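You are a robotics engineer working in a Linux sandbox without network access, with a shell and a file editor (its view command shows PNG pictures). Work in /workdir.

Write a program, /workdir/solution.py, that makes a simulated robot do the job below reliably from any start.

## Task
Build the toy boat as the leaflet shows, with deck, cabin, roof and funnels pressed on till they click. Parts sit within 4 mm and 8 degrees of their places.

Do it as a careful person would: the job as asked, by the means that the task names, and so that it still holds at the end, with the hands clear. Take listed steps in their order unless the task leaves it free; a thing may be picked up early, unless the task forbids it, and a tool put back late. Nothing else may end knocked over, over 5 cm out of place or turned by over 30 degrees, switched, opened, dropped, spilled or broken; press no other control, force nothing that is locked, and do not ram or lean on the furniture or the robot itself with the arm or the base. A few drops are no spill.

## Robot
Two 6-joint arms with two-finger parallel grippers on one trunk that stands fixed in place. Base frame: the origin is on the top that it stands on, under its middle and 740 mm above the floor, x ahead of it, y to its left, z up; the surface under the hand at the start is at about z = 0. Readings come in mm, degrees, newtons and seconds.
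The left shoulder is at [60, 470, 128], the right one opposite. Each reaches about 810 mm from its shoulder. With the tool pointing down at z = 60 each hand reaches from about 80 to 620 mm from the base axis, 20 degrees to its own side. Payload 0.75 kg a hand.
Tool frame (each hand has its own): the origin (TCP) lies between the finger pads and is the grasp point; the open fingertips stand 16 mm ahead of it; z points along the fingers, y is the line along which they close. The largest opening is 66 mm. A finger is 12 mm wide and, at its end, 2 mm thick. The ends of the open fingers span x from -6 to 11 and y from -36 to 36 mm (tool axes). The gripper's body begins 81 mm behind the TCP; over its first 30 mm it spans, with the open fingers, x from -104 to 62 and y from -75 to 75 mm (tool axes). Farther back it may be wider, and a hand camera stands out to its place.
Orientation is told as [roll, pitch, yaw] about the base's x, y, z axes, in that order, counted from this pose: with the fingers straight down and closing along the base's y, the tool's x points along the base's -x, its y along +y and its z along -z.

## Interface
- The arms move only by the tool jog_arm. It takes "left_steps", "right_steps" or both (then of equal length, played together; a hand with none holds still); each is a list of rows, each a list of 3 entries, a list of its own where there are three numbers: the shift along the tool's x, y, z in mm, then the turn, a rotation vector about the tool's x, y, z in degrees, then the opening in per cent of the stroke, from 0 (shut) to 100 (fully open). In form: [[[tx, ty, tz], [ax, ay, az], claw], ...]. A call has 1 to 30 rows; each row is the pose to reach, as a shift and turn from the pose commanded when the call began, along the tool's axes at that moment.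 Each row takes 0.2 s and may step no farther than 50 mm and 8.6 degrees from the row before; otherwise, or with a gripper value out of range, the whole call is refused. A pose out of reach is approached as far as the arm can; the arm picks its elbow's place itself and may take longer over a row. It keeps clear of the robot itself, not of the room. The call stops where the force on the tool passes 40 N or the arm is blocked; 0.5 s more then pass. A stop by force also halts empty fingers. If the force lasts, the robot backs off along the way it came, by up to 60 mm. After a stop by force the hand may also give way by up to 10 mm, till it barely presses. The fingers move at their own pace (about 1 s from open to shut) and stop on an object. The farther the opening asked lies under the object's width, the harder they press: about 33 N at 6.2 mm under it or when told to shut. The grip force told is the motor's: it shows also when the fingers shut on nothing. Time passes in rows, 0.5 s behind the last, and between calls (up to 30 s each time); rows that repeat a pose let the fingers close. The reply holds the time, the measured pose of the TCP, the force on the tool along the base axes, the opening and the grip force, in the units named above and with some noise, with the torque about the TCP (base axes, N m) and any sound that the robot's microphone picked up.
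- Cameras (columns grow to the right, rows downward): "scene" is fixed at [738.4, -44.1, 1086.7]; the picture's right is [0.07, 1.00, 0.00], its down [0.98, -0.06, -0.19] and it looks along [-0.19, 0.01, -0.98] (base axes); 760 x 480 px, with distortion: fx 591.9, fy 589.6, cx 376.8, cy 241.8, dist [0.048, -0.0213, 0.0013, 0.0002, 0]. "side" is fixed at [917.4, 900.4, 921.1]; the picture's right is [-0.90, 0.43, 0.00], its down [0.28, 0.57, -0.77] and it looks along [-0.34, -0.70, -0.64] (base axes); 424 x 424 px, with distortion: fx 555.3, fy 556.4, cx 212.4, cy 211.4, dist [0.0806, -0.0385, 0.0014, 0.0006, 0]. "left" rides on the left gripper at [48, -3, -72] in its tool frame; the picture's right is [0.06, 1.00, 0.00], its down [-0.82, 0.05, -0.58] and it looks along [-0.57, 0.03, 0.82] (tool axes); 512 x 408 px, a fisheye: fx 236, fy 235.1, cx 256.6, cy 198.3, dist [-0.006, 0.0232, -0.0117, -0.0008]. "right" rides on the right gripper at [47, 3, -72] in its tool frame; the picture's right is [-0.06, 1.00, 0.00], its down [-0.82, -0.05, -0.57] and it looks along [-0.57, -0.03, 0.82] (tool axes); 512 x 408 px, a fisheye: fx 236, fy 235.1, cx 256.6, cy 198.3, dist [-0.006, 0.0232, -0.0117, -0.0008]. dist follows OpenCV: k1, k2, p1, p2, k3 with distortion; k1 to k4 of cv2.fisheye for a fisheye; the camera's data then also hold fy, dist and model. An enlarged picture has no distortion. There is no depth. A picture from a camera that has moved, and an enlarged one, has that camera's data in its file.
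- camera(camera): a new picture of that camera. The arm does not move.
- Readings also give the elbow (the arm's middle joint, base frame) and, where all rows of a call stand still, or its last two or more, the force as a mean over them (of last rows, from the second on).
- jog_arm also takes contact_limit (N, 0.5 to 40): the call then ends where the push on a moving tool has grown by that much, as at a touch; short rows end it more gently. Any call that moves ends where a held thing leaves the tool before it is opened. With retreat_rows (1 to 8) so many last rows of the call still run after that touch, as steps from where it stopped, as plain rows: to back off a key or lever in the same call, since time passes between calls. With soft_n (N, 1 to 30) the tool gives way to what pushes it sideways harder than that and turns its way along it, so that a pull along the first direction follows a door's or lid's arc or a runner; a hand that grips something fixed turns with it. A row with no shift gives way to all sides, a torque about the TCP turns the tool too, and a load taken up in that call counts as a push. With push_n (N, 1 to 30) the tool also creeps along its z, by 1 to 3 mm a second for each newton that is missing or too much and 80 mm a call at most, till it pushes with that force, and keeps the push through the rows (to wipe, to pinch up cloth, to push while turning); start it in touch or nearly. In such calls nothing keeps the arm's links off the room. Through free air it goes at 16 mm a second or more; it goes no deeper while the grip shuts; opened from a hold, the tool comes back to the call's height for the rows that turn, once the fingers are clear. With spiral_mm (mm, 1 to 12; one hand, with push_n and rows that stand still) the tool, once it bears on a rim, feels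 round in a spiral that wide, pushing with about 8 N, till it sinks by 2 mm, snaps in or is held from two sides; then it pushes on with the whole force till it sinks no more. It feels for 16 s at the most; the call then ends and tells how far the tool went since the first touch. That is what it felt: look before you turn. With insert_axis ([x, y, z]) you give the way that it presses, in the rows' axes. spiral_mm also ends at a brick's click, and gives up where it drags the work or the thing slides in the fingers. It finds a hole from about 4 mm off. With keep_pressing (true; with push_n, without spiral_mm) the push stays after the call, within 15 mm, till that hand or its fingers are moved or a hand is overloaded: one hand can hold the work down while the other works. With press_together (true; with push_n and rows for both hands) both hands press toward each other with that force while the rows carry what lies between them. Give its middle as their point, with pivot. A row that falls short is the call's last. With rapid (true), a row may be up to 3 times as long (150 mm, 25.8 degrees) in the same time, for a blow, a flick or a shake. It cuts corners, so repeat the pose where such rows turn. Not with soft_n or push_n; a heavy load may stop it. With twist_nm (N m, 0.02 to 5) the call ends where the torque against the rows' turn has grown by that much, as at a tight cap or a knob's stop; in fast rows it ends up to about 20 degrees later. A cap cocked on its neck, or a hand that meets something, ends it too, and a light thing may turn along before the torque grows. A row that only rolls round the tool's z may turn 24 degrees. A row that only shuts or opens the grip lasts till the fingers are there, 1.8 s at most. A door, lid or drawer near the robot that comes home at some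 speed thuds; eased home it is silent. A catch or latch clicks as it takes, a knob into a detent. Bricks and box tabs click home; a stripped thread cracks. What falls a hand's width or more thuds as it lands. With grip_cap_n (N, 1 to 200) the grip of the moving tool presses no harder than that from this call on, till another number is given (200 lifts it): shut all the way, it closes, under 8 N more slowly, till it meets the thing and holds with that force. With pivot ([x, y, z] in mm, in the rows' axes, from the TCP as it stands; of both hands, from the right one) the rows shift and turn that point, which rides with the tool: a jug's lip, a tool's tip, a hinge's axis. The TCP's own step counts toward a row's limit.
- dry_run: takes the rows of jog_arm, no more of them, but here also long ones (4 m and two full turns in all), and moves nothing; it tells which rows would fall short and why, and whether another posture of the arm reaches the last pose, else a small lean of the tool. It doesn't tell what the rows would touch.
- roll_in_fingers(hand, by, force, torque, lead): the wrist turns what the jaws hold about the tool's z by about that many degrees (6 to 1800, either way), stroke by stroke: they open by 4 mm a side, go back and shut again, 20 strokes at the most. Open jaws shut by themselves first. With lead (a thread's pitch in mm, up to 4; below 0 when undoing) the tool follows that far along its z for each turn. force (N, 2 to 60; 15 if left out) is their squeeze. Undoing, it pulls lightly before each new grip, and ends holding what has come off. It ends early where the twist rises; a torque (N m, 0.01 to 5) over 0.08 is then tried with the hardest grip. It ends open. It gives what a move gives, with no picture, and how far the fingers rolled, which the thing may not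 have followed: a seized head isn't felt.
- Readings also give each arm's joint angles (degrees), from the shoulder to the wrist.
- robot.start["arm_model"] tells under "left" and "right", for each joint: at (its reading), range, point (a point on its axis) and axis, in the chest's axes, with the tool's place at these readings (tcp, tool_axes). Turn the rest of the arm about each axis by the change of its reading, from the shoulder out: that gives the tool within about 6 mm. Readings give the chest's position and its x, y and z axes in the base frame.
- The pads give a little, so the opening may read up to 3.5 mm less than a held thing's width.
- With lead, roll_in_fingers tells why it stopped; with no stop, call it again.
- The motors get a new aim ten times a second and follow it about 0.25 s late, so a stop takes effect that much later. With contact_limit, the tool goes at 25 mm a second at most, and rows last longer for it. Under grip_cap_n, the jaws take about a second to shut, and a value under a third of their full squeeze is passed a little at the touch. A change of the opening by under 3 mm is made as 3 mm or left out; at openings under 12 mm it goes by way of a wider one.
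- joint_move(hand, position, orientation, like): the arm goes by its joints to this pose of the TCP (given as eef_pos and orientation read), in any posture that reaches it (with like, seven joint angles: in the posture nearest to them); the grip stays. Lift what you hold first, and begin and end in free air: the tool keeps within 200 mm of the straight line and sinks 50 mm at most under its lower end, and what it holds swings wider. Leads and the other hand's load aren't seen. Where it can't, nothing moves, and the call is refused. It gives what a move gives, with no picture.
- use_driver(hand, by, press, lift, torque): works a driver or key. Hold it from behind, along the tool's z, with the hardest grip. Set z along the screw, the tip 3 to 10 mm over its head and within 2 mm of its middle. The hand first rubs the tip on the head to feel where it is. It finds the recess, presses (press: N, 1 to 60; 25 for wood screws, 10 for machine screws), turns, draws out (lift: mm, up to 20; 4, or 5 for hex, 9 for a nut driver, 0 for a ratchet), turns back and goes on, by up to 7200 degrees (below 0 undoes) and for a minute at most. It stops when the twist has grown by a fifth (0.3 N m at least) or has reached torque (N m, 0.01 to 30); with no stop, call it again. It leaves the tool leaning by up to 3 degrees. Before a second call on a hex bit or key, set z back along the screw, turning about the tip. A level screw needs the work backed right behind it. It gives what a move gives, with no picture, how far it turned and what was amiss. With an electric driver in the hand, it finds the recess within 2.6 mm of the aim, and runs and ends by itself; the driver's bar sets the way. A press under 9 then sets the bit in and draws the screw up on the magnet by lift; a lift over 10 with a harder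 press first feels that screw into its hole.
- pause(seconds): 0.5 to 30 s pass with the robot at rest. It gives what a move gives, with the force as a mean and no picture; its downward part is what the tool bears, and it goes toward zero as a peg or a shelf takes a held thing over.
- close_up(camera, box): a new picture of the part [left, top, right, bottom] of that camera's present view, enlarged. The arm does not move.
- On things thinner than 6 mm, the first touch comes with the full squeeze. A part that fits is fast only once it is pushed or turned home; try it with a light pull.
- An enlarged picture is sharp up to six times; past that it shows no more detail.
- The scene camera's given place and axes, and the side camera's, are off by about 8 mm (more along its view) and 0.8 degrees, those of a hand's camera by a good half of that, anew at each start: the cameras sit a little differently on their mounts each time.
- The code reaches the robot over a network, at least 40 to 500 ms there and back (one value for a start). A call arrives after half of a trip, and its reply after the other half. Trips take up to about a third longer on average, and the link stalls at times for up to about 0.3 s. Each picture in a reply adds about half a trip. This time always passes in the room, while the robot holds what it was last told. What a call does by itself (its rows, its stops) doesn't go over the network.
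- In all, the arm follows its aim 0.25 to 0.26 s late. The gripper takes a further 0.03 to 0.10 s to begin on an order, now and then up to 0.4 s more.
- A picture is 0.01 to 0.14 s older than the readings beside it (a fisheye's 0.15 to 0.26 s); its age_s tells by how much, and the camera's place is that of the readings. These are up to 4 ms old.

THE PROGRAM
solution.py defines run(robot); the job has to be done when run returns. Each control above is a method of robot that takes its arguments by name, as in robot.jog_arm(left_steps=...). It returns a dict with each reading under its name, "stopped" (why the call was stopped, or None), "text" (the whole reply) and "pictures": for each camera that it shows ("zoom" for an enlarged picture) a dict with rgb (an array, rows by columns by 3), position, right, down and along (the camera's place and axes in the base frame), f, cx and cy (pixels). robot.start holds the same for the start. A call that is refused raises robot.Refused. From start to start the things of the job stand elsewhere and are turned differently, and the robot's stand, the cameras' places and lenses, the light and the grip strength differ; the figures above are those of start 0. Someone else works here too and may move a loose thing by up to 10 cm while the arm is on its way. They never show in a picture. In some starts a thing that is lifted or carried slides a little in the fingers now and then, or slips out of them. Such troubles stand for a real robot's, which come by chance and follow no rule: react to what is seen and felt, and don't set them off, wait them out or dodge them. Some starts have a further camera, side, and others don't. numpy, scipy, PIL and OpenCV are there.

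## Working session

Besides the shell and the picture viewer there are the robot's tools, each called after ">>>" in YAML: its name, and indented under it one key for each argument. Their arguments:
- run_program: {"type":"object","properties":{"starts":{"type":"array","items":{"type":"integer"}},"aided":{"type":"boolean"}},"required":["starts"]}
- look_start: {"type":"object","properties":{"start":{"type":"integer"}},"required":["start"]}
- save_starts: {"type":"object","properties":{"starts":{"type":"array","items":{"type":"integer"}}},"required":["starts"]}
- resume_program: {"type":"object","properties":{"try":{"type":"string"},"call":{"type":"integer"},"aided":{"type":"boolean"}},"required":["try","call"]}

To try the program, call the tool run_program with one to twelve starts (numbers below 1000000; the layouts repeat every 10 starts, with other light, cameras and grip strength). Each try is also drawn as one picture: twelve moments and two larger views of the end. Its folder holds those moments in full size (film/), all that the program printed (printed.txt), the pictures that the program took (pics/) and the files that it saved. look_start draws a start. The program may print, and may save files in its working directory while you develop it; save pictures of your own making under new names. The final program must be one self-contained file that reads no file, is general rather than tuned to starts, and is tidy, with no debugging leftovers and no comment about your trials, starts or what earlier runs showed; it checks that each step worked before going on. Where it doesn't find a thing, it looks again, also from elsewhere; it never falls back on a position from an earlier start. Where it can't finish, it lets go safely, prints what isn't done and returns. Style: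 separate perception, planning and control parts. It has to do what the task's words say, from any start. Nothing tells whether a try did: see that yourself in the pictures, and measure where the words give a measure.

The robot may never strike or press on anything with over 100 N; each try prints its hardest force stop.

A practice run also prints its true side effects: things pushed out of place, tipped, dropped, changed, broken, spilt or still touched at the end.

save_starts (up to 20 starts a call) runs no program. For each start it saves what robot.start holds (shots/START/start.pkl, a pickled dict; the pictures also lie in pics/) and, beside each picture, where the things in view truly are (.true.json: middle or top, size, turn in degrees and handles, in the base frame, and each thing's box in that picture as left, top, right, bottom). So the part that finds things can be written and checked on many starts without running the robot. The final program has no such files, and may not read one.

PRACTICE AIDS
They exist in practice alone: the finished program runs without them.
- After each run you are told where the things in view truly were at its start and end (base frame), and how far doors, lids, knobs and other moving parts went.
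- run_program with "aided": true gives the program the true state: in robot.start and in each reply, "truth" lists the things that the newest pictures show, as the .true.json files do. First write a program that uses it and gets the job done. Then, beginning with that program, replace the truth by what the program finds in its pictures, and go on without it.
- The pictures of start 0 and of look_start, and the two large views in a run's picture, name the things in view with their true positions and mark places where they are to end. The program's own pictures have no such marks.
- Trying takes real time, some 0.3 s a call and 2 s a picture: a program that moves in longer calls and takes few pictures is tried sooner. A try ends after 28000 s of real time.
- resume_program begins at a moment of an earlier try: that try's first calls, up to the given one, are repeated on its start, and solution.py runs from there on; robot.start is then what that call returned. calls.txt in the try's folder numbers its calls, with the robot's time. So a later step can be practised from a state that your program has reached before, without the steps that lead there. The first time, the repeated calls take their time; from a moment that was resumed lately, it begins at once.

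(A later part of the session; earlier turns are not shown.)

```bash
cd /workdir; cat src/90_job.py
```

```text
# ======================================================================================
# The job: what to do next, and what to do when a step fails
# ======================================================================================

BERTH = upright((400, -30, 0), 125 * DEG)
TRIES_A_STEP, MOST_MOVES = 9, 90


class Job:
    """Builds the boat at a berth where both arms reach it."""

    def __init__(self, robot):
        self.world, self.table = World(), Table()
        self.arms = [Arm(robot, side, self.world) for side in ("right", "left")]
        self.eyes = Eyes(robot, self.world, self.arms, self.table)
        self.hands = Hands(self.world, self.table, self.eyes)
        self.mishaps = (Trouble, robot.Refused)
        self.berthed, self.inspected, self.troubles = False, False, 0

    def attempt(self, *steps):
        """Do the steps until one fails.  Returns whether none did."""
        try:
            for step in steps:
                step()
        except self.mishaps as trouble:
            print("Trouble:", trouble)
            self.troubles += 1
            return False
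        return True

    def build(self):
        """Go through the leaflet's steps; after a trouble, take stock and go on from what is there."""
        any(self.attempt(self.start_up) for _ in range(3))
        fewest = len(self.table.waiting())
        for _ in range(MOST_MOVES):
            if self.inspected or self.troubles >= TRIES_A_STEP:
                break
            self.attempt(self.clear_hands, self.take_stock, self.advance)
            if len(self.table.waiting()) < fewest:
                fewest, self.troubles = len(self.table.waiting()), 0
        any(self.attempt(self.clear_hands, self.put_away, self.clear_hands) for _ in range(3))

    def start_up(self):
        for arm in self.arms:
            arm.engage()
            self.hands.park(arm)
            for opening in (50, 20):
                arm.grip(opening)
                self.eyes.find_fingers(arm)

    def holder(self):
        """The arm that holds a part, or None."""
        return next((arm for arm in self.arms if arm.held), None)

    def clear_hands(self):
        """See what the hands still hold, and park them."""
        for arm in self.arms:
            part = arm.held
            if part and arm.width < min(arm.hold.width / 2, 2):
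                self.world.attach(part, None)
                arm.held, part.known = None, False
            if arm.hand.pose[2, 3] < 150:
                arm.rise(20)
            self.hands.park(arm)

    def take_stock(self):
        """Check that each loose thing is where it was, and search for those that are not."""
        table, eyes = self.table, self.eyes
        things = [part for part in table.loose() if not any(arm.held in part.forms for arm in self.arms)]
        things.sort(key=lambda part: -np.prod(np.ptp(part.shape.cloud(), axis=0)[:2]))
        tiles = eyes.tiles(eyes.fixed[0])
        for form in known_forms(things):
            form.known = eyes.confirm(eyes.fixed[0], tiles, form)
        for camera in eyes.fixed:
            missing = [thing for thing in table.trays + things if not thing.found()]
            if missing and camera is not eyes.fixed[0]:
                tiles = eyes.tiles(camera)
            for thing in missing:
                eyes.seek(camera, tiles, thing)

    def search(self, part):
        """Look for a part that the fixed cameras have missed: on its seat, then from nearby."""
        table, haunts = self.table, self.table.haunts(part)
        if part.home is not None and part.support and table.hull.known:
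            last = part.pose
            part.known = any(self.eyes.on_seat(camera, part) for camera in self.eyes.fixed)
            if part.known and part.sits() and part.clicks == part.clicked:
                return table.mark(part, True)
            self.world.put(part, None, part.pose if part.known else last, spread(3, 3))
        if not part.known:
            part.searches += 1
            self.hands.look_round(self.arms, part, haunts[(part.searches - 1) % len(haunts)])
        if not part.found():
            raise Trouble(f"the {part.name} is not to be found")

    def inspect(self):
        """See that the parts that are not clicked on still sit on the boat."""
        for part in [part for part in self.table.hull.riders if not part.clicked]:
            seen = [self.eyes.on_seat(camera, part) for camera in self.eyes.fixed]
            if False in seen and True not in seen:
                part.known = False
                self.world.attach(part, None)
                self.table.mark(part, False)
                raise Trouble(f"the {part.name} has left its seat")
        self.inspected = True

    def advance(self):
        """Make the next move that brings the boat on."""
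        hull, waiting, holder = self.table.hull, self.table.waiting(), self.holder()
        if holder and not (self.berthed and hull.known and holder.hold in waiting[0].holds and self.troubles % 3):
            return self.put_away()
        for part in [hull] + waiting[:1]:
            if not part.found():
                return self.search(part)
        if not waiting:
            return self.inspect()
        for form in known_forms(waiting):
            if form not in waiting and (form.part.stands or self.berthed and form.part is waiting[0]):
                return self.stand_up(form)
        if self.berthed:
            return self.fit(waiting[0])
        awkward = [part for part in waiting if part.known and not self.leg_to_berth(part, part.pose)]
        if any(self.relay(part) for part in awkward) or waiting[0] in awkward and self.make_room(waiting[0]):
            return
        if (np.abs(twist_between(BERTH, hull.pose)[[0, 1, 5]]) > (12, 12, 6 * DEG)).any():
            if any(self.in_berth(part, part.pose) for part in awkward):
                raise Trouble("the berth cannot be cleared")
            self.move(hull, BERTH, self.arms)
        self.berthed = True

    def at_berth(self, part):
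        """The things that stand about when it is this part's turn at the berth."""
        parts = self.table.parts
        boat = parts[:parts.index(part)]
        return [(thing, frame) for thing, frame in self.table.standing(part) if thing not in boat] + [
            (thing, BERTH @ thing.seat) for thing in boat]

    def in_berth(self, part, frame):
        """Whether a part at that pose lies where the boat is to stand."""
        boat = [(thing, BERTH @ thing.seat) for thing in (self.table.hull, self.table.named("axle"))]
        return room_round(carry(frame, part.cloud()[::5]), boat).min() < 6

    def leg_to_berth(self, part, start):
        """The way to take a part from there to its seat at the berth; None also if it would lie in the berth."""
        if not self.in_berth(part, start):
            return plan_leg(self.arms, part, part.holds, start, [BERTH @ part.seat], self.at_berth(part), np.inf)

    def relay(self, part, clear_of=()):
        """Bring a part to a spot from which it can go to its seat, or else a step nearer to one.

        Returns whether it could be moved.
        """
        now, later, seat = self.table.standing(part) + list(clear_of), self.at_berth(part), BERTH @ part.seat
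        for taker in self.arms if part.stands else ():
            if not plan_leg([taker], part, part.holds, seat, [seat], later, np.inf):
                continue
            for spot in free_spots(part, [taker], now + later):
                if self.leg_to_berth(part, spot) and self.move(part, spot, self.arms):
                    return True
            giver, middles = [arm for arm in self.arms if arm is not taker], []
            for spot in free_spots(part, [taker] + giver, now):
                if plan_leg([taker], part, part.holds, spot, [spot], now, np.inf):
                    middles.append(spot)
                    if self.move(part, spot, giver):
                        return True
            for spot in free_spots(part, giver, now):
                if plan_leg(giver, part, part.holds + part.handles, spot, middles[:3], now, np.inf) and self.move(part, spot, giver):
                    return True
        return False

    def make_room(self, part):
        """Take away the nearest neighbour of a part.  Returns whether there was one that could be moved."""
        distances = {other: np.linalg.norm(other.pose[:2, 3] - part.pose[:2, 3])
                     for other in self.table.waiting() if other.known and other is not part}
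        zone = [(part, shift(*step) @ part.pose) for step in 60 * AROUND]
        return any(distances[other] < 90 and self.relay(other, zone) for other in sorted(distances, key=distances.get))

    def stand_up(self, fallen):
        """Turn a fallen part upright in the hand: onto a free spot or, if it cannot stand, onto its seat."""
        part, others = fallen.part, self.table.standing(fallen)
        if part.stands:
            spots = [spot for arm in self.arms for spot in itertools.islice(free_spots(fallen, [arm], others), 0, 9, 3)]
            goals = [goal for spot in spots for goal in fallen.on_end(spot)]
        else:
            goals = [part.target() @ upright((0, 0, 0), heading) @ inverse(fallen.own) for heading in ANY_WAY]
        leg = self.leg(self.arms, fallen, fallen.holds, goals)
        if leg and part.stands:
            self.convey(fallen, *leg)
        elif leg:
            arm, stance, _ = leg
            self.hands.take(arm, fallen, stance)
            arm.hold = self.hands.right(arm).holds[0]
            self.fit(part)
        elif not (self.lay_out(fallen, goals) or self.make_room(fallen)):
            raise Trouble(f"no arm can stand the {part.name} up")

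    def lay_out(self, fallen, goals):
        """Lay a fallen part where an arm can take it to one of the goals.  Returns whether it could be moved."""
        others = self.table.standing(fallen)
        for arms in [[arm] for arm in self.arms] + [self.arms]:
            for spot in free_spots(fallen, arms, others):
                leg = self.leg(self.arms, fallen, fallen.holds + fallen.handles, [spot])
                if leg and plan_leg(arms, fallen, fallen.holds, spot, goals, others, np.inf):
                    self.convey(fallen, *leg)
                    return True
        return False

    def leg(self, arms, part, holds, goals):
        """The way to take a part to one of these goals; after troubles, with less room."""
        legs = (plan_leg(arms, part, holds, part.pose, goals, self.table.standing(part), leeway=leeway)
                for leeway in ((0, 3) if self.troubles > 1 else (0,)))
        return next(filter(None, legs), None)

    def move(self, part, goal, arms):
        """Move a part to a pose on the table.  Returns False if none of the arms can."""
        leg = self.leg(arms, part, part.holds + part.handles, [goal])
        if leg:
            self.convey(part, *leg)
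        return bool(leg)

    def convey(self, part, arm, stance, goal):
        """Take a part and set it down at a goal."""
        self.hands.take(arm, part, stance)
        put = plan_put(arm, goal, self.table.standing(part))
        if put is None:
            raise Trouble(f"the {part.name} cannot be put down as it is held")
        self.hands.set_down(arm, goal @ put[0], put[1])

    def put_away(self):
        """Put down what a hand still holds: where it came from if there is room, else on a free spot."""
        arm = self.holder()
        if arm:
            part, others = arm.held, self.table.standing(arm.held)
            vacant = not any(thing.covers(part.home[:3, 3]) for thing, _ in others if thing not in self.table.trays)
            for spot in itertools.chain([part.home] * vacant, free_spots(part, [arm], others)):
                put = plan_put(arm, spot, others)
                if put:
                    return self.hands.set_down(arm, spot @ put[0], put[1])
            raise Trouble(f"there is no place for the {part.name}")

    def fit(self, part):
        """Take a part, unless it is held already, and put it on its seat."""
        others = self.table.standing(part)
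        if not self.holder():
            leg = self.leg(self.arms, part, part.holds, [part.target()])
            if leg is None:
                self.berthed = False
                raise Trouble(f"no arm can take the {part.name} to the boat where it stands")
            self.hands.take(leg[0], part, leg[1])
        arm = self.holder()
        put = plan_put(arm, part.target(), others)
        if put is None:
            raise Trouble(f"the {part.name} cannot be put on as it is held")
        part.seat = part.seat @ put[0]
        self.hands.seat(arm, put[1])


def run(robot):
    job = Job(robot)
    job.build()
    waiting = [part.name for part in job.table.waiting()]
    print("Not on the boat: " + ", ".join(waiting) if waiting else "The boat is built.")
```

```bash
cd /workdir; cat src/60_plan.py src/70_arm.py
```

```text
# ======================================================================================
# Planning: room for the hand and the arm, grasps and routes
# ======================================================================================

PINCH = np.array([2.7, 0, 10.5])
TIP_AHEAD = 16.0
SPAN_LIMIT = 592.0
BEAM_BEND = 11.3 * DEG
TILTS = np.array([-30, -20, -10, 0, 10, 15, 20, 25, 30, 35, 40, 45]) * DEG


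def tool_pose(place, heading, tilt):
    """The hand with its pinch at a place; a positive tilt points the fingers along the heading."""
    return pose(turn(UP * heading) @ turn(-EY * tilt) @ FINGERS_DOWN, place) @ shift(*-PINCH)


def hand_solids(opening):
    """Boxes in the tool's frame: back z, front z, and x and y limits at the back and the front."""
    h = opening / 2
    return np.array([[-40, TIP_AHEAD, -23, 19, h, h + 26, -2.2, 7.7, h, h + 2],
                     [-40, TIP_AHEAD, -23, 19, -h - 26, -h, -2.2, 7.7, -h - 2, -h],
                     [-60, -40, -30, 25, h, h + 32, -23, 19, h, h + 26],
                     [-60, -40, -30, 25, -h - 32, -h, -23, 19, -h - 26, -h],
                     [-80, -60] + [-30, 26, -h - 32, h + 32] * 2,
                     [-100, -79] + [-32, 32, -76, 76] * 2,
                     [-100, -62] + [30, 64, -15, 15] * 2,
                     [-145, -81] + [-112, -30, -25, 25] * 2,
                     [-215, -95] + [-35, 35, -40, 40] * 2], float)


def solid_corners(solids):
    return solids[:, [(2 + 4 * end + i, 4 + 4 * end + j, end) for end in (0, 1) for i in (0, 1) for j in (0, 1)]]


def solid_gaps(solids, points, most=17.0):
    """How near the points come to each solid, up to a most."""
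    corners, near = solid_corners(solids), True
    for values, low, high in zip(points.T.astype(np.float32), corners.min(1).T - most, corners.max(1).T + most):
        near = near & (values > np.float32(low)[:, None]) & (values < np.float32(high)[:, None])
    solid, point = np.divmod(np.flatnonzero(near), len(points) or 1)
    (x, y, z), rows = points[point].T, solids[solid].T
    share = np.clip((z - rows[0]) / (rows[1] - rows[0]), 0, 1)
    x0, x1, y0, y1 = rows[2:6] + share * (rows[6:] - rows[2:6])
    squares = sum(np.maximum(np.maximum(low - v, v - high), 0) ** 2 for v, low, high in ((x, x0, x1), (y, y0, y1), (z, *rows[:2])))
    return np.sqrt([squares[solid == k].min(initial=most ** 2) for k in range(len(solids))])


def leaflet_gap(points):
    """How far points are from the wedge between the shoulders that is left to the leaflet."""
    x, y, z = np.moveaxis(points, -1, 0)
    outside = np.maximum([145 - x, np.abs(y - 113) - 259, z - 268], 0)
    return np.maximum(np.linalg.norm(outside, axis=0), (x - 318) * 0.882 + z * 0.47)


def swing_of(linkage, tool):
    """The bearing of the wrist from the shoulder, and the hand's heading counted from it."""
    out = tool[:3, 3] - linkage.lengths[2] * tool[:3, 2] - linkage.shoulder
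    bearing = np.arctan2(out[1], out[0])
    return bearing, wrapped(np.arctan2(-tool[0, 1], tool[1, 1]) - bearing)


def arm_margin(linkage, tool):
    """The least of what is left of the arm's reach, of its wrist's bend and of its links' room over the leaflet."""
    upper, fore, hand = linkage.lengths
    wrist = tool[:3, 3] - hand * tool[:3, 2]
    out = wrist - linkage.shoulder
    span, level = np.linalg.norm(out), unit(out * (1, 1, 0))
    if not 280 < span < SPAN_LIMIT:
        return min(SPAN_LIMIT - span, span - 280)
    rise = np.arcsin(out[2] / span) + np.arccos((upper ** 2 + span ** 2 - fore ** 2) / (2 * upper * span))
    elbow = linkage.shoulder + upper * (np.cos(rise) * level + np.sin(rise) * UP)
    beam = np.cos(rise + BEAM_BEND) * level + np.sin(rise + BEAM_BEND) * UP
    forearm, aside = (wrist - elbow) / fore, np.array([-level[1], level[0], 0])
    ahead, across, under = np.array([forearm, aside, forearm[2] * level - (forearm @ level) * UP]) @ tool[:3, 2]
    return min(SPAN_LIMIT - span, 600 * (ahead + 0.5), 600 * (under + 0.6 * abs(across) - 0.17),
               3 * (leaflet_gap(linkage.shoulder + np.arange(100, 300, 8)[:, None] * beam).min() - 23),
               leaflet_gap(np.linspace(elbow, wrist, 8)).min() - 45)


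class Clutter:
    """The things that stand about, as points."""

    def __init__(self, placed):
        self.points = np.vstack([np.zeros((0, 3))] + [carry(frame, thing.cloud()) for thing, frame in placed])

    def near(self, place, radius):
        nearby = Clutter([])
        nearby.points = self.points[np.linalg.norm(self.points[:, :2] - place[:2], axis=1) < radius]
        return nearby

    def gaps(self, tool, solids, leeway=0.0):
        """How near each solid comes to the parts or the leaflet, and, but for the fingers, the trays."""
        corners = carry(tool, solid_corners(solids))
        gaps = np.minimum(solid_gaps(solids, carry(inverse(tool), self.points)), leaflet_gap(corners).min(1) + 3 * leeway)
        gaps[2:] = np.minimum(gaps[2:], corners[2:, :, 2].min(1) - 18)
        return gaps


class Stance:
    """A way for the hand to be at a hold: its pose in the part's frame, its opening and its cost."""

    def __init__(self, hold, grasp, opening, cost):
        self.hold, self.grasp, self.opening, self.cost = hold, grasp, opening, cost


def grasp_pose(pinch, heading, tilt, floor):
    """The hand at a pinch, drawn back as far as keeps the fingertips off the floor."""
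    grasp = tool_pose(pinch, heading, tilt)
    lowest = carry(grasp, [(-2.2, 0, TIP_AHEAD), (7.7, 0, TIP_AHEAD)])[:, 2].min()
    return grasp @ shift(0, 0, -max(0, floor + 0.3 - lowest) / np.cos(tilt))


class Site:
    """A part at a pose among other things, where a hand is to come down from `lift` above."""

    def __init__(self, part, frame, others, lift, leeway=0.0):
        self.frame, self.lift, self.leeway = frame, lift, leeway
        self.clutter, self.stances = Clutter(others + [(part, frame)]).near(frame[:3, 3], 230), {}

    def strain(self, arm, grasp):
        """The cost of a grasp to the arm; infinite if it cannot reach."""
        tool = self.frame @ grasp
        reach, swing = arm_margin(arm.linkage, tool), abs(swing_of(arm.linkage, tool)[1])
        if reach > -2 * self.leeway:
            reach = min(reach, arm_margin(arm.linkage, raised(tool, self.lift)))
        if swing > (150 + 3 * self.leeway) * DEG or reach <= -2 * self.leeway:
            return np.inf
        return max(0, 30 - reach) / 3 + swing / (25 * DEG) + max(0, 135 * DEG - lean_of(tool)) / DEG

    def stance(self, hold, grasp):
        """The stance with that grasp; its cost is infinite if there is no room for the hand."""
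        if grasp.tobytes() not in self.stances:
            for spare in (14, 10, 6):
                opening = min(hold.width + spare, STROKE)
                gaps = np.min([self.clutter.gaps(raised(self.frame @ grasp, height), hand_solids(opening), self.leeway)
                               for height in (0, 15, 35)], axis=0)
                fingers, body = gaps[:2].min(), gaps[2:].min()
                cramped, fits = body < 4 - self.leeway, fingers > min(spare / 2 - 1, 3) - self.leeway / 2
                if cramped or fits:
                    break
            cost = max(0, 16 - body) + 2 * max(0, 6 - fingers) + (14 - spare) / 2
            self.stances[grasp.tobytes()] = Stance(hold, grasp, opening, cost if fits and not cramped else np.inf)
        return self.stances[grasp.tobytes()]


def plan_leg(arms, part, holds, start, goals, others, good=0.0, leeway=0.0):
    """The arm and the stance with which to take a part at `start`, and which of the goals for; or None.

    `others` lists the other things with their poses.  A cost under `good` is good enough; the
    leeway cuts down the room that the hand and the arm keep.
    """
    here, theres = Site(part, start, others, 45, leeway), [Site(part, goal, others, part.depth + 20, leeway) for goal in goals]
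    options = []
    for arm, hold, tilt in itertools.product(arms, holds, TILTS):
        turns = np.zeros(1) if hold.pinch[:2].any() else part.turns
        steps = np.round(turns * len(hold.headings) / (2 * np.pi)).astype(int)
        grasps = [grasp_pose(hold.pinch, heading, tilt, part.foot) for heading in hold.headings]
        takes = np.array([here.strain(arm, grasp) for grasp in grasps])
        takes += abs(tilt - 8 * DEG) / (3 * DEG) + 10 * (hold in part.handles)
        for there in theres if np.isfinite(takes).any() else []:
            puts = [there.strain(arm, grasp) for grasp in grasps]
            options += [(takes[k] + puts[j], arm, hold, grasps[k], there, grasps[j])
                        for k in range(len(grasps)) for j in (k + steps) % len(grasps)]
    best, least = None, np.inf
    for strain, arm, hold, take, there, put in sorted(options, key=lambda option: option[0]):
        if strain >= least or least < good:
            break
        cost = strain + here.stance(hold, take).cost
        if cost < least and cost + there.stance(hold, put).cost < least:
            best, least = (arm, here.stance(hold, take), there.frame), cost + there.stance(hold, put).cost
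    return best


def plan_put(arm, goal, others):
    """The turn on its goal and the stance with which to put down the part that an arm holds, or None."""
    part = arm.held
    site, best, least = Site(part, goal, others, part.depth + 20, 3.0), None, np.inf
    for spin in (upright((0, 0, 0), angle) for angle in part.turns):
        grasp = spin @ inverse(part.local)
        strain = site.strain(arm, grasp)
        if strain < least and strain + site.stance(arm.hold, grasp).cost < least:
            best, least = (spin, site.stance(arm.hold, grasp)), strain + site.stance(arm.hold, grasp).cost
    return best


def room_round(places, others):
    """How far each place is from the nearest outline of these things, as seen from above."""
    rings = [cv2.convexHull(carry(frame, thing.cloud())[:, :2].astype(np.float32)) for thing, frame in others]
    return np.array([min((-cv2.pointPolygonTest(ring, place[:2], True) for ring in rings), default=np.inf)
                     for place in places])


def free_spots(part, arms, others):
    """Poses for a part on a tray or between the trays, with room round them, the handiest for these arms first."""
    places = grid((350, 620, -440, 340), 10)
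    rims = room_round(places, [other for other in others if not isinstance(other[0], Part)])
    room = np.minimum(room_round(places, [other for other in others if isinstance(other[0], Part)]), np.abs(rims))
    room = np.minimum(room - np.linalg.norm(part.cloud()[:, :2], axis=1).max(), 30)
    places[rims < 0, 2] = TRAY_FLOOR
    cost = np.max([np.linalg.norm(places - arm.linkage.shoulder, axis=1) for arm in arms], axis=0) - 3 * room
    cost += 2 * np.maximum(385 - places[:, 0], 0) + 100 * (rims < 0)
    cost[(room < 8) | (rims > 0) & (np.abs(places[:, 1] + 60) > 200)] = np.inf
    for _ in range(16):
        best = cost.argmin()
        if np.isinf(cost[best]):
            return
        out = places[best] - arms[0].linkage.shoulder
        for heading in [heading_of(part.pose)] + [np.arctan2(out[1], out[0]) + handy for handy in part.handy]:
            yield upright(places[best] - part.foot * UP, heading)
        cost[np.linalg.norm(places - places[best], axis=1) < 25] = np.inf


def lookouts(arms, place, others):
    """Up to two poses, each with its arm, from which a hand's camera sees a place from different sides."""
    clutter, options, chosen = Clutter(others), [], []
    for arm, heading, height in itertools.product(arms, ANY_WAY, (150, 180)):
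        tool = tool_pose(np.r_[place, height] - 120 * turn(UP * heading) @ EX, heading, -15 * DEG)
        swing = abs(swing_of(arm.linkage, tool)[1])
        if swing < 100 * DEG and arm_margin(arm.linkage, tool) > 10 and clutter.gaps(tool, hand_solids(STROKE)).min() > 16:
            options.append((swing + height, heading, arm, tool))
    for _, heading, arm, tool in sorted(options, key=lambda option: option[0]):
        if len(chosen) < 2 and all(abs(wrapped(heading - other)) > 40 * DEG for other in chosen):
            chosen.append(heading)
            yield arm, tool


def glide(linkage, start, goal, share):
    """A pose part of the way between two, turning the way that the wrist's limits allow."""
    change = sum(swing_of(linkage, goal)) - sum(swing_of(linkage, start))
    rest = turn_vector(start[:3, :3].T @ turn(-UP * change) @ goal[:3, :3])
    return pose(turn(UP * change * share) @ start[:3, :3] @ turn(rest * share),
                start[:3, 3] + share * (goal[:3, 3] - start[:3, 3]))


def plan_route(linkage, start, goal, solids, clutter):
    """Poses a row apart: up, across as low as there is room, and down."""
    def line(first, second, pace):
        count = int(np.linalg.norm(second[:3, 3] - first[:3, 3]) / pace) + 1
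        return [raised(first, (second[2, 3] - first[2, 3]) * (k + 1) / count) for k in range(count)]

    swing = sum(swing_of(linkage, goal)) - sum(swing_of(linkage, start))
    turning = abs(swing) + np.linalg.norm(turn_vector(start[:3, :3].T @ turn(-UP * swing) @ goal[:3, :3]))
    count = int(max(np.linalg.norm(goal[:3, 3] - start[:3, 3]) / 25, turning / (7 * DEG))) + 2
    best, least = None, np.inf
    for height in min(start[2, 3], goal[2, 3]) + np.array([0, 20, 40, 60, 85, 110, 140]):
        first, last = (raised(end, max(0, height - end[2, 3])) for end in (start, goal))
        for inward in (0, 30, 60, 100):
            if height + inward / 2 > least:
                break
            across = [glide(linkage, first, last, k / count) for k in range(count + 1)]
            for k, row in enumerate(across):
                row[:2, 3] += inward * np.sin(np.pi * k / count) * unit(linkage.shoulder[:2] - row[:2, 3])
            cost = height + inward / 2 + 30 * sum(max(0, -arm_margin(linkage, row)) for row in across)
            for row in across if cost < least else []:
                cost += 30 * max(0, 16 - clutter.near(row[:3, 3], 200).gaps(row, solids).min())
            if cost < least:
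                best, least = line(start, first, 20) + across[1:] + line(last, goal, 20), cost
    return best


# ======================================================================================
# Control: one arm with soft, sticky joints
# ======================================================================================

STROKE = 66.0
SHOULDER = 1
SAG = np.array([0, -1.3, -0.5, 0, 0, 0]) * DEG
SLIDING = np.array([0.13, 1.05, 0.42, 0.1, 0.2, 0.15]) * DEG
STICKING = np.array([0.2, 1.35, 0.55, 0.3, 0.42, 0.3]) * DEG
STIFFNESS = np.array([230, 200, 230, 40, 105, 8]) * 1000.0
CREEP_TIME = 27.0
HAND_PLAY = spread(0.35, 0.12)


class Trouble(Exception):
    """A step did not work out."""


def read_pose(reply, side):
    rotation = Rotation.from_euler("xyz", reply[side + "_orientation"], degrees=True).as_matrix()
    return pose(rotation @ FINGERS_DOWN, reply[side + "_eef_pos"])


class Arm:
    """Moves the true hand, as the filter knows it, by leading each joint by its sag and friction."""

    def __init__(self, robot, side, world):
        start = robot.start
        self.robot, self.side, self.world = robot, side, world
        chest = pose(np.array(start["chest axes"], float).T, start["chest position"])
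        self.linkage = Linkage(side + " arm", start["arm_model"][side], chest)
        world.put(self.linkage, None, np.eye(4), np.diag(np.array([0.7, 0.7, 1, 1.3, 1.6, 2.5]) * DEG) ** 2)
        self.hand = world.put(Body(side + " hand"), self.linkage, np.eye(4), HAND_PLAY)
        self.camera, self.held, self.hold, self.adrift = None, None, None, True
        self.take(start)
        self.command, self.opening, self.sag = self.linkage.reading, STROKE, SAG.copy()

    def take(self, reply):
        self.angles = reply[self.side + "_joint angles"]
        self.linkage.take(read_pose(reply, self.side), np.radians(self.angles)[Linkage.TURNING])
        self.width, self.force = reply[self.side + "_grip_width"], np.array(reply[self.side + "_wrist_force"], float)
        if self.held and any(sound in str(reply.get("heard")) for sound in ("snap", "click")):
            self.held.clicked = self.held.clicks and np.linalg.norm(self.held.miss()[:3]) < 6

    def engage(self):
        """Command a pose outright, so that the command is known from here on."""
        self.command, self.adrift = self.linkage.moved(self.sag), False
        angles = Rotation.from_matrix(self.command[:3, :3] @ FINGERS_DOWN).as_euler("xyz", degrees=True)
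        self.take(self.robot.joint_move(hand=self.side, position=self.command[:3, 3].tolist(),
                                        orientation=angles.tolist(), like=self.angles))

    def send(self, commands, opening=None):
        """Play commanded poses as rows."""
        self.opening = self.opening if opening is None else float(np.clip(opening, 0, STROKE))
        rows, last = [], self.command
        for command in commands:
            step = twist_between(last, command)
            count = int(max(np.linalg.norm(step[:3]) / 48, np.linalg.norm(step[3:]) / (8.3 * DEG))) + 1
            rows += [twisted(last, step * (k + 1) / count) for k in range(count)]
            last = command
        for batch in np.array_split(rows, len(rows) // 22 + 1):
            steps = [twist_between(self.command, row) for row in batch]
            steps = [[s[:3].tolist(), np.degrees(s[3:]).tolist(), 100 * self.opening / STROKE] for s in steps]
            before, reply = self.linkage.joints, self.robot.jog_arm(**{self.side + "_steps": steps})
            self.take(reply)
            self.world.fade(self.hand, np.exp(-np.linalg.norm(self.linkage.joints - before) / (25 * DEG)), HAND_PLAY)
            self.command = self.linkage.reading if reply["stopped"] else batch[-1]
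            if reply["stopped"]:
                self.adrift = True
                raise Trouble(f"the {self.side} arm was {reply['stopped'].split(';')[0]}")
            if self.held and not self.hold.fills(min(self.width, self.hold.width)):
                raise Trouble(f"the {self.held.name} has slipped")

    def grip(self, opening):
        """Open or shut the fingers, with the arm at ease."""
        self.send([self.command], opening)

    def lead(self):
        """How far each joint's command lies ahead of the joint."""
        linkage = self.linkage
        aim = linkage.forward(linkage.joints)[0] @ inverse(linkage.reading) @ self.command
        return linkage.solve(aim, linkage.joints) - linkage.joints

    def change_for(self, target, change=np.zeros(6)):
        """The change of the joints that brings the true hand to the target."""
        linkage = self.linkage
        aim = linkage.forward(linkage.joints)[0] @ inverse(linkage.reading) @ target @ inverse(self.hand.local)
        return linkage.solve(aim, linkage.joints + linkage.offsets + change) - linkage.joints - linkage.offsets

    def lead_for(self, force):
        """The lead with which the pinch pushes on something with a force told in the base frame."""
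        force = force @ self.hand.pose[:3, :3]
        return self.linkage.slope.T @ np.r_[force, np.cross(PINCH, force)] / STIFFNESS

    def follow(self, targets, opening=None, push=0.0):
        """Move the true hand through poses a row apart; at the last, push down with so many newtons."""
        changes = [np.zeros(6)]
        for target in targets:
            changes.append(self.change_for(target, changes[-1]))
        ways = np.tanh(np.diff(changes, axis=0) / (0.05 * DEG))
        leads = [self.sag + SLIDING * way for way in (ways[0], *ways, ways[-1])]
        leads[-1] = leads[-1] + self.lead_for(-UP * push)
        before = self.linkage.joints
        self.send([self.linkage.moved(change + lead) for change, lead in zip(changes + changes[-1:], leads)], opening)
        if not (push or self.adrift):
            sliding = (np.abs(self.linkage.joints - before) > 0.7 * DEG) & (np.abs(ways[-1]) > 0.9)
            surprise = np.clip(self.lead() - leads[-1], -0.6 * STICKING, 0.6 * STICKING)
            self.sag += np.array([0.1, 0.4, 0.4, 0.2, 0.2, 0.1]) * sliding * surprise

    def rise(self, height):
        self.go(raised(self.hand.pose, height), 8)

    def go(self, target, pace=25.0, **options):
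        """Move the true hand along a straight line, `pace` mm a row."""
        start = self.hand.pose
        step = twist_between(start, target)
        count = int(max(np.linalg.norm(step[:3]) / pace, np.linalg.norm(step[3:]) / (6 * DEG))) + 1
        self.follow([twisted(start, step * (k + 1) / count) for k in range(count)], **options)

    def arc(self, tip):
        """The twist of a frame that rides on the hand, as the shoulder alone raises it by 1 mm; and that turn."""
        twist = twist_map(inverse(tip)) @ self.linkage.slope[:, SHOULDER]
        rise = (self.hand.pose @ tip)[2, :3] @ twist[:3]
        return twist / rise, np.eye(6)[SHOULDER] / rise

    def dip(self, tip, depth):
        """Lower the hand by the shoulder alone, so that no other joint's friction makes it stray."""
        change = -depth * self.arc(tip)[1]
        shares = np.minimum(np.arange(int(depth) + 3) / depth, 1)
        self.send([self.linkage.moved(self.sag + SLIDING * np.sign(change) + share * change) for share in shares])

    def press(self, force, rows=4):
        """Push straight down where the hand is, rising to that force over the rows."""
        down = np.linalg.solve(self.linkage.slope, np.r_[-UP @ self.hand.pose[:3, :3], 0, 0, 0])
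        lead = self.sag + SLIDING * np.tanh(down / (0.05 * DEG))
        self.send([self.linkage.moved(lead + self.lead_for(-UP * force * min(1, (k + 1) / rows))) for k in range(rows + 2)])

    def ease(self):
        """Stop pushing."""
        self.send([self.linkage.moved(self.sag)])

    def trim(self, tip, target, tolerance, tries=3):
        """Bring an upright frame that rides on the hand to a target, within tolerances along its axes.

        Height is counted along the shoulder's arc.  A joint that breaks free jumps by about a
        millimetre, so the last of the way is crept.
        """
        height = np.eye(6)[2]
        weights = (np.eye(6) - np.outer(self.arc(tip)[0] - height, height)) / tolerance[:, None]
        for _ in range(tries):
            miss = weights @ twist_between(self.hand.pose @ tip, target)
            if np.abs(miss).max() <= 1:
                return True
            slope = weights @ twist_map(inverse(tip)) @ self.linkage.slope
            leads, seconds = creep_plan(slope, miss)
            if seconds < 14:
                self.send([self.linkage.moved(self.sag + leads)] * int(np.clip(5 * seconds - 5, 1, 21)))
            else:
                change = sparse_change(slope, miss)
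                stickier = np.clip(np.sign(change) * (self.lead() - self.sag) - STICKING, 0, 0.3 * DEG)
                lead = np.sign(change) * (np.maximum(np.abs(change) + SLIDING, 1.05 * STICKING) + stickier)
                self.send([self.linkage.moved(self.sag + lead)] * 2)
        return False


def creep_plan(slope, miss):
    """The leads, within the joints' friction, that soonest make up the miss, and how long that takes."""
    rates = 0.75 * STICKING / CREEP_TIME
    for seconds in (1.5, 2.2, 3.3, 5, 7, 10, 13, 20):
        shares = lsq_linear(np.vstack([slope * rates * seconds, 0.1 * np.eye(6)]), np.r_[miss, np.zeros(6)], (-1, 1)).x
        if np.abs(slope @ (shares * rates * seconds) - miss).max() < 0.7:
            break
    return shares * rates * CREEP_TIME, seconds


def sparse_change(slope, miss):
    """The joint change that leaves the least miss, when each joint that jumps has its price."""
    best, least = np.zeros(6), np.inf
    for chosen in range(1, 64):
        moving = [k for k in range(6) if chosen >> k & 1]
        part = slope[:, moving]
        change = np.linalg.solve(part.T @ part + np.eye(len(moving)) / (2 * DEG) ** 2, part.T @ miss)
        scatter = np.linalg.norm(part * (STICKING - SLIDING)[moving], axis=0)
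        cost = np.sum((part @ change - miss) ** 2) + np.sum(scatter ** 2) / 4
        if cost < least:
            best, least = np.zeros(6), cost
            best[moving] = change
    return best
```

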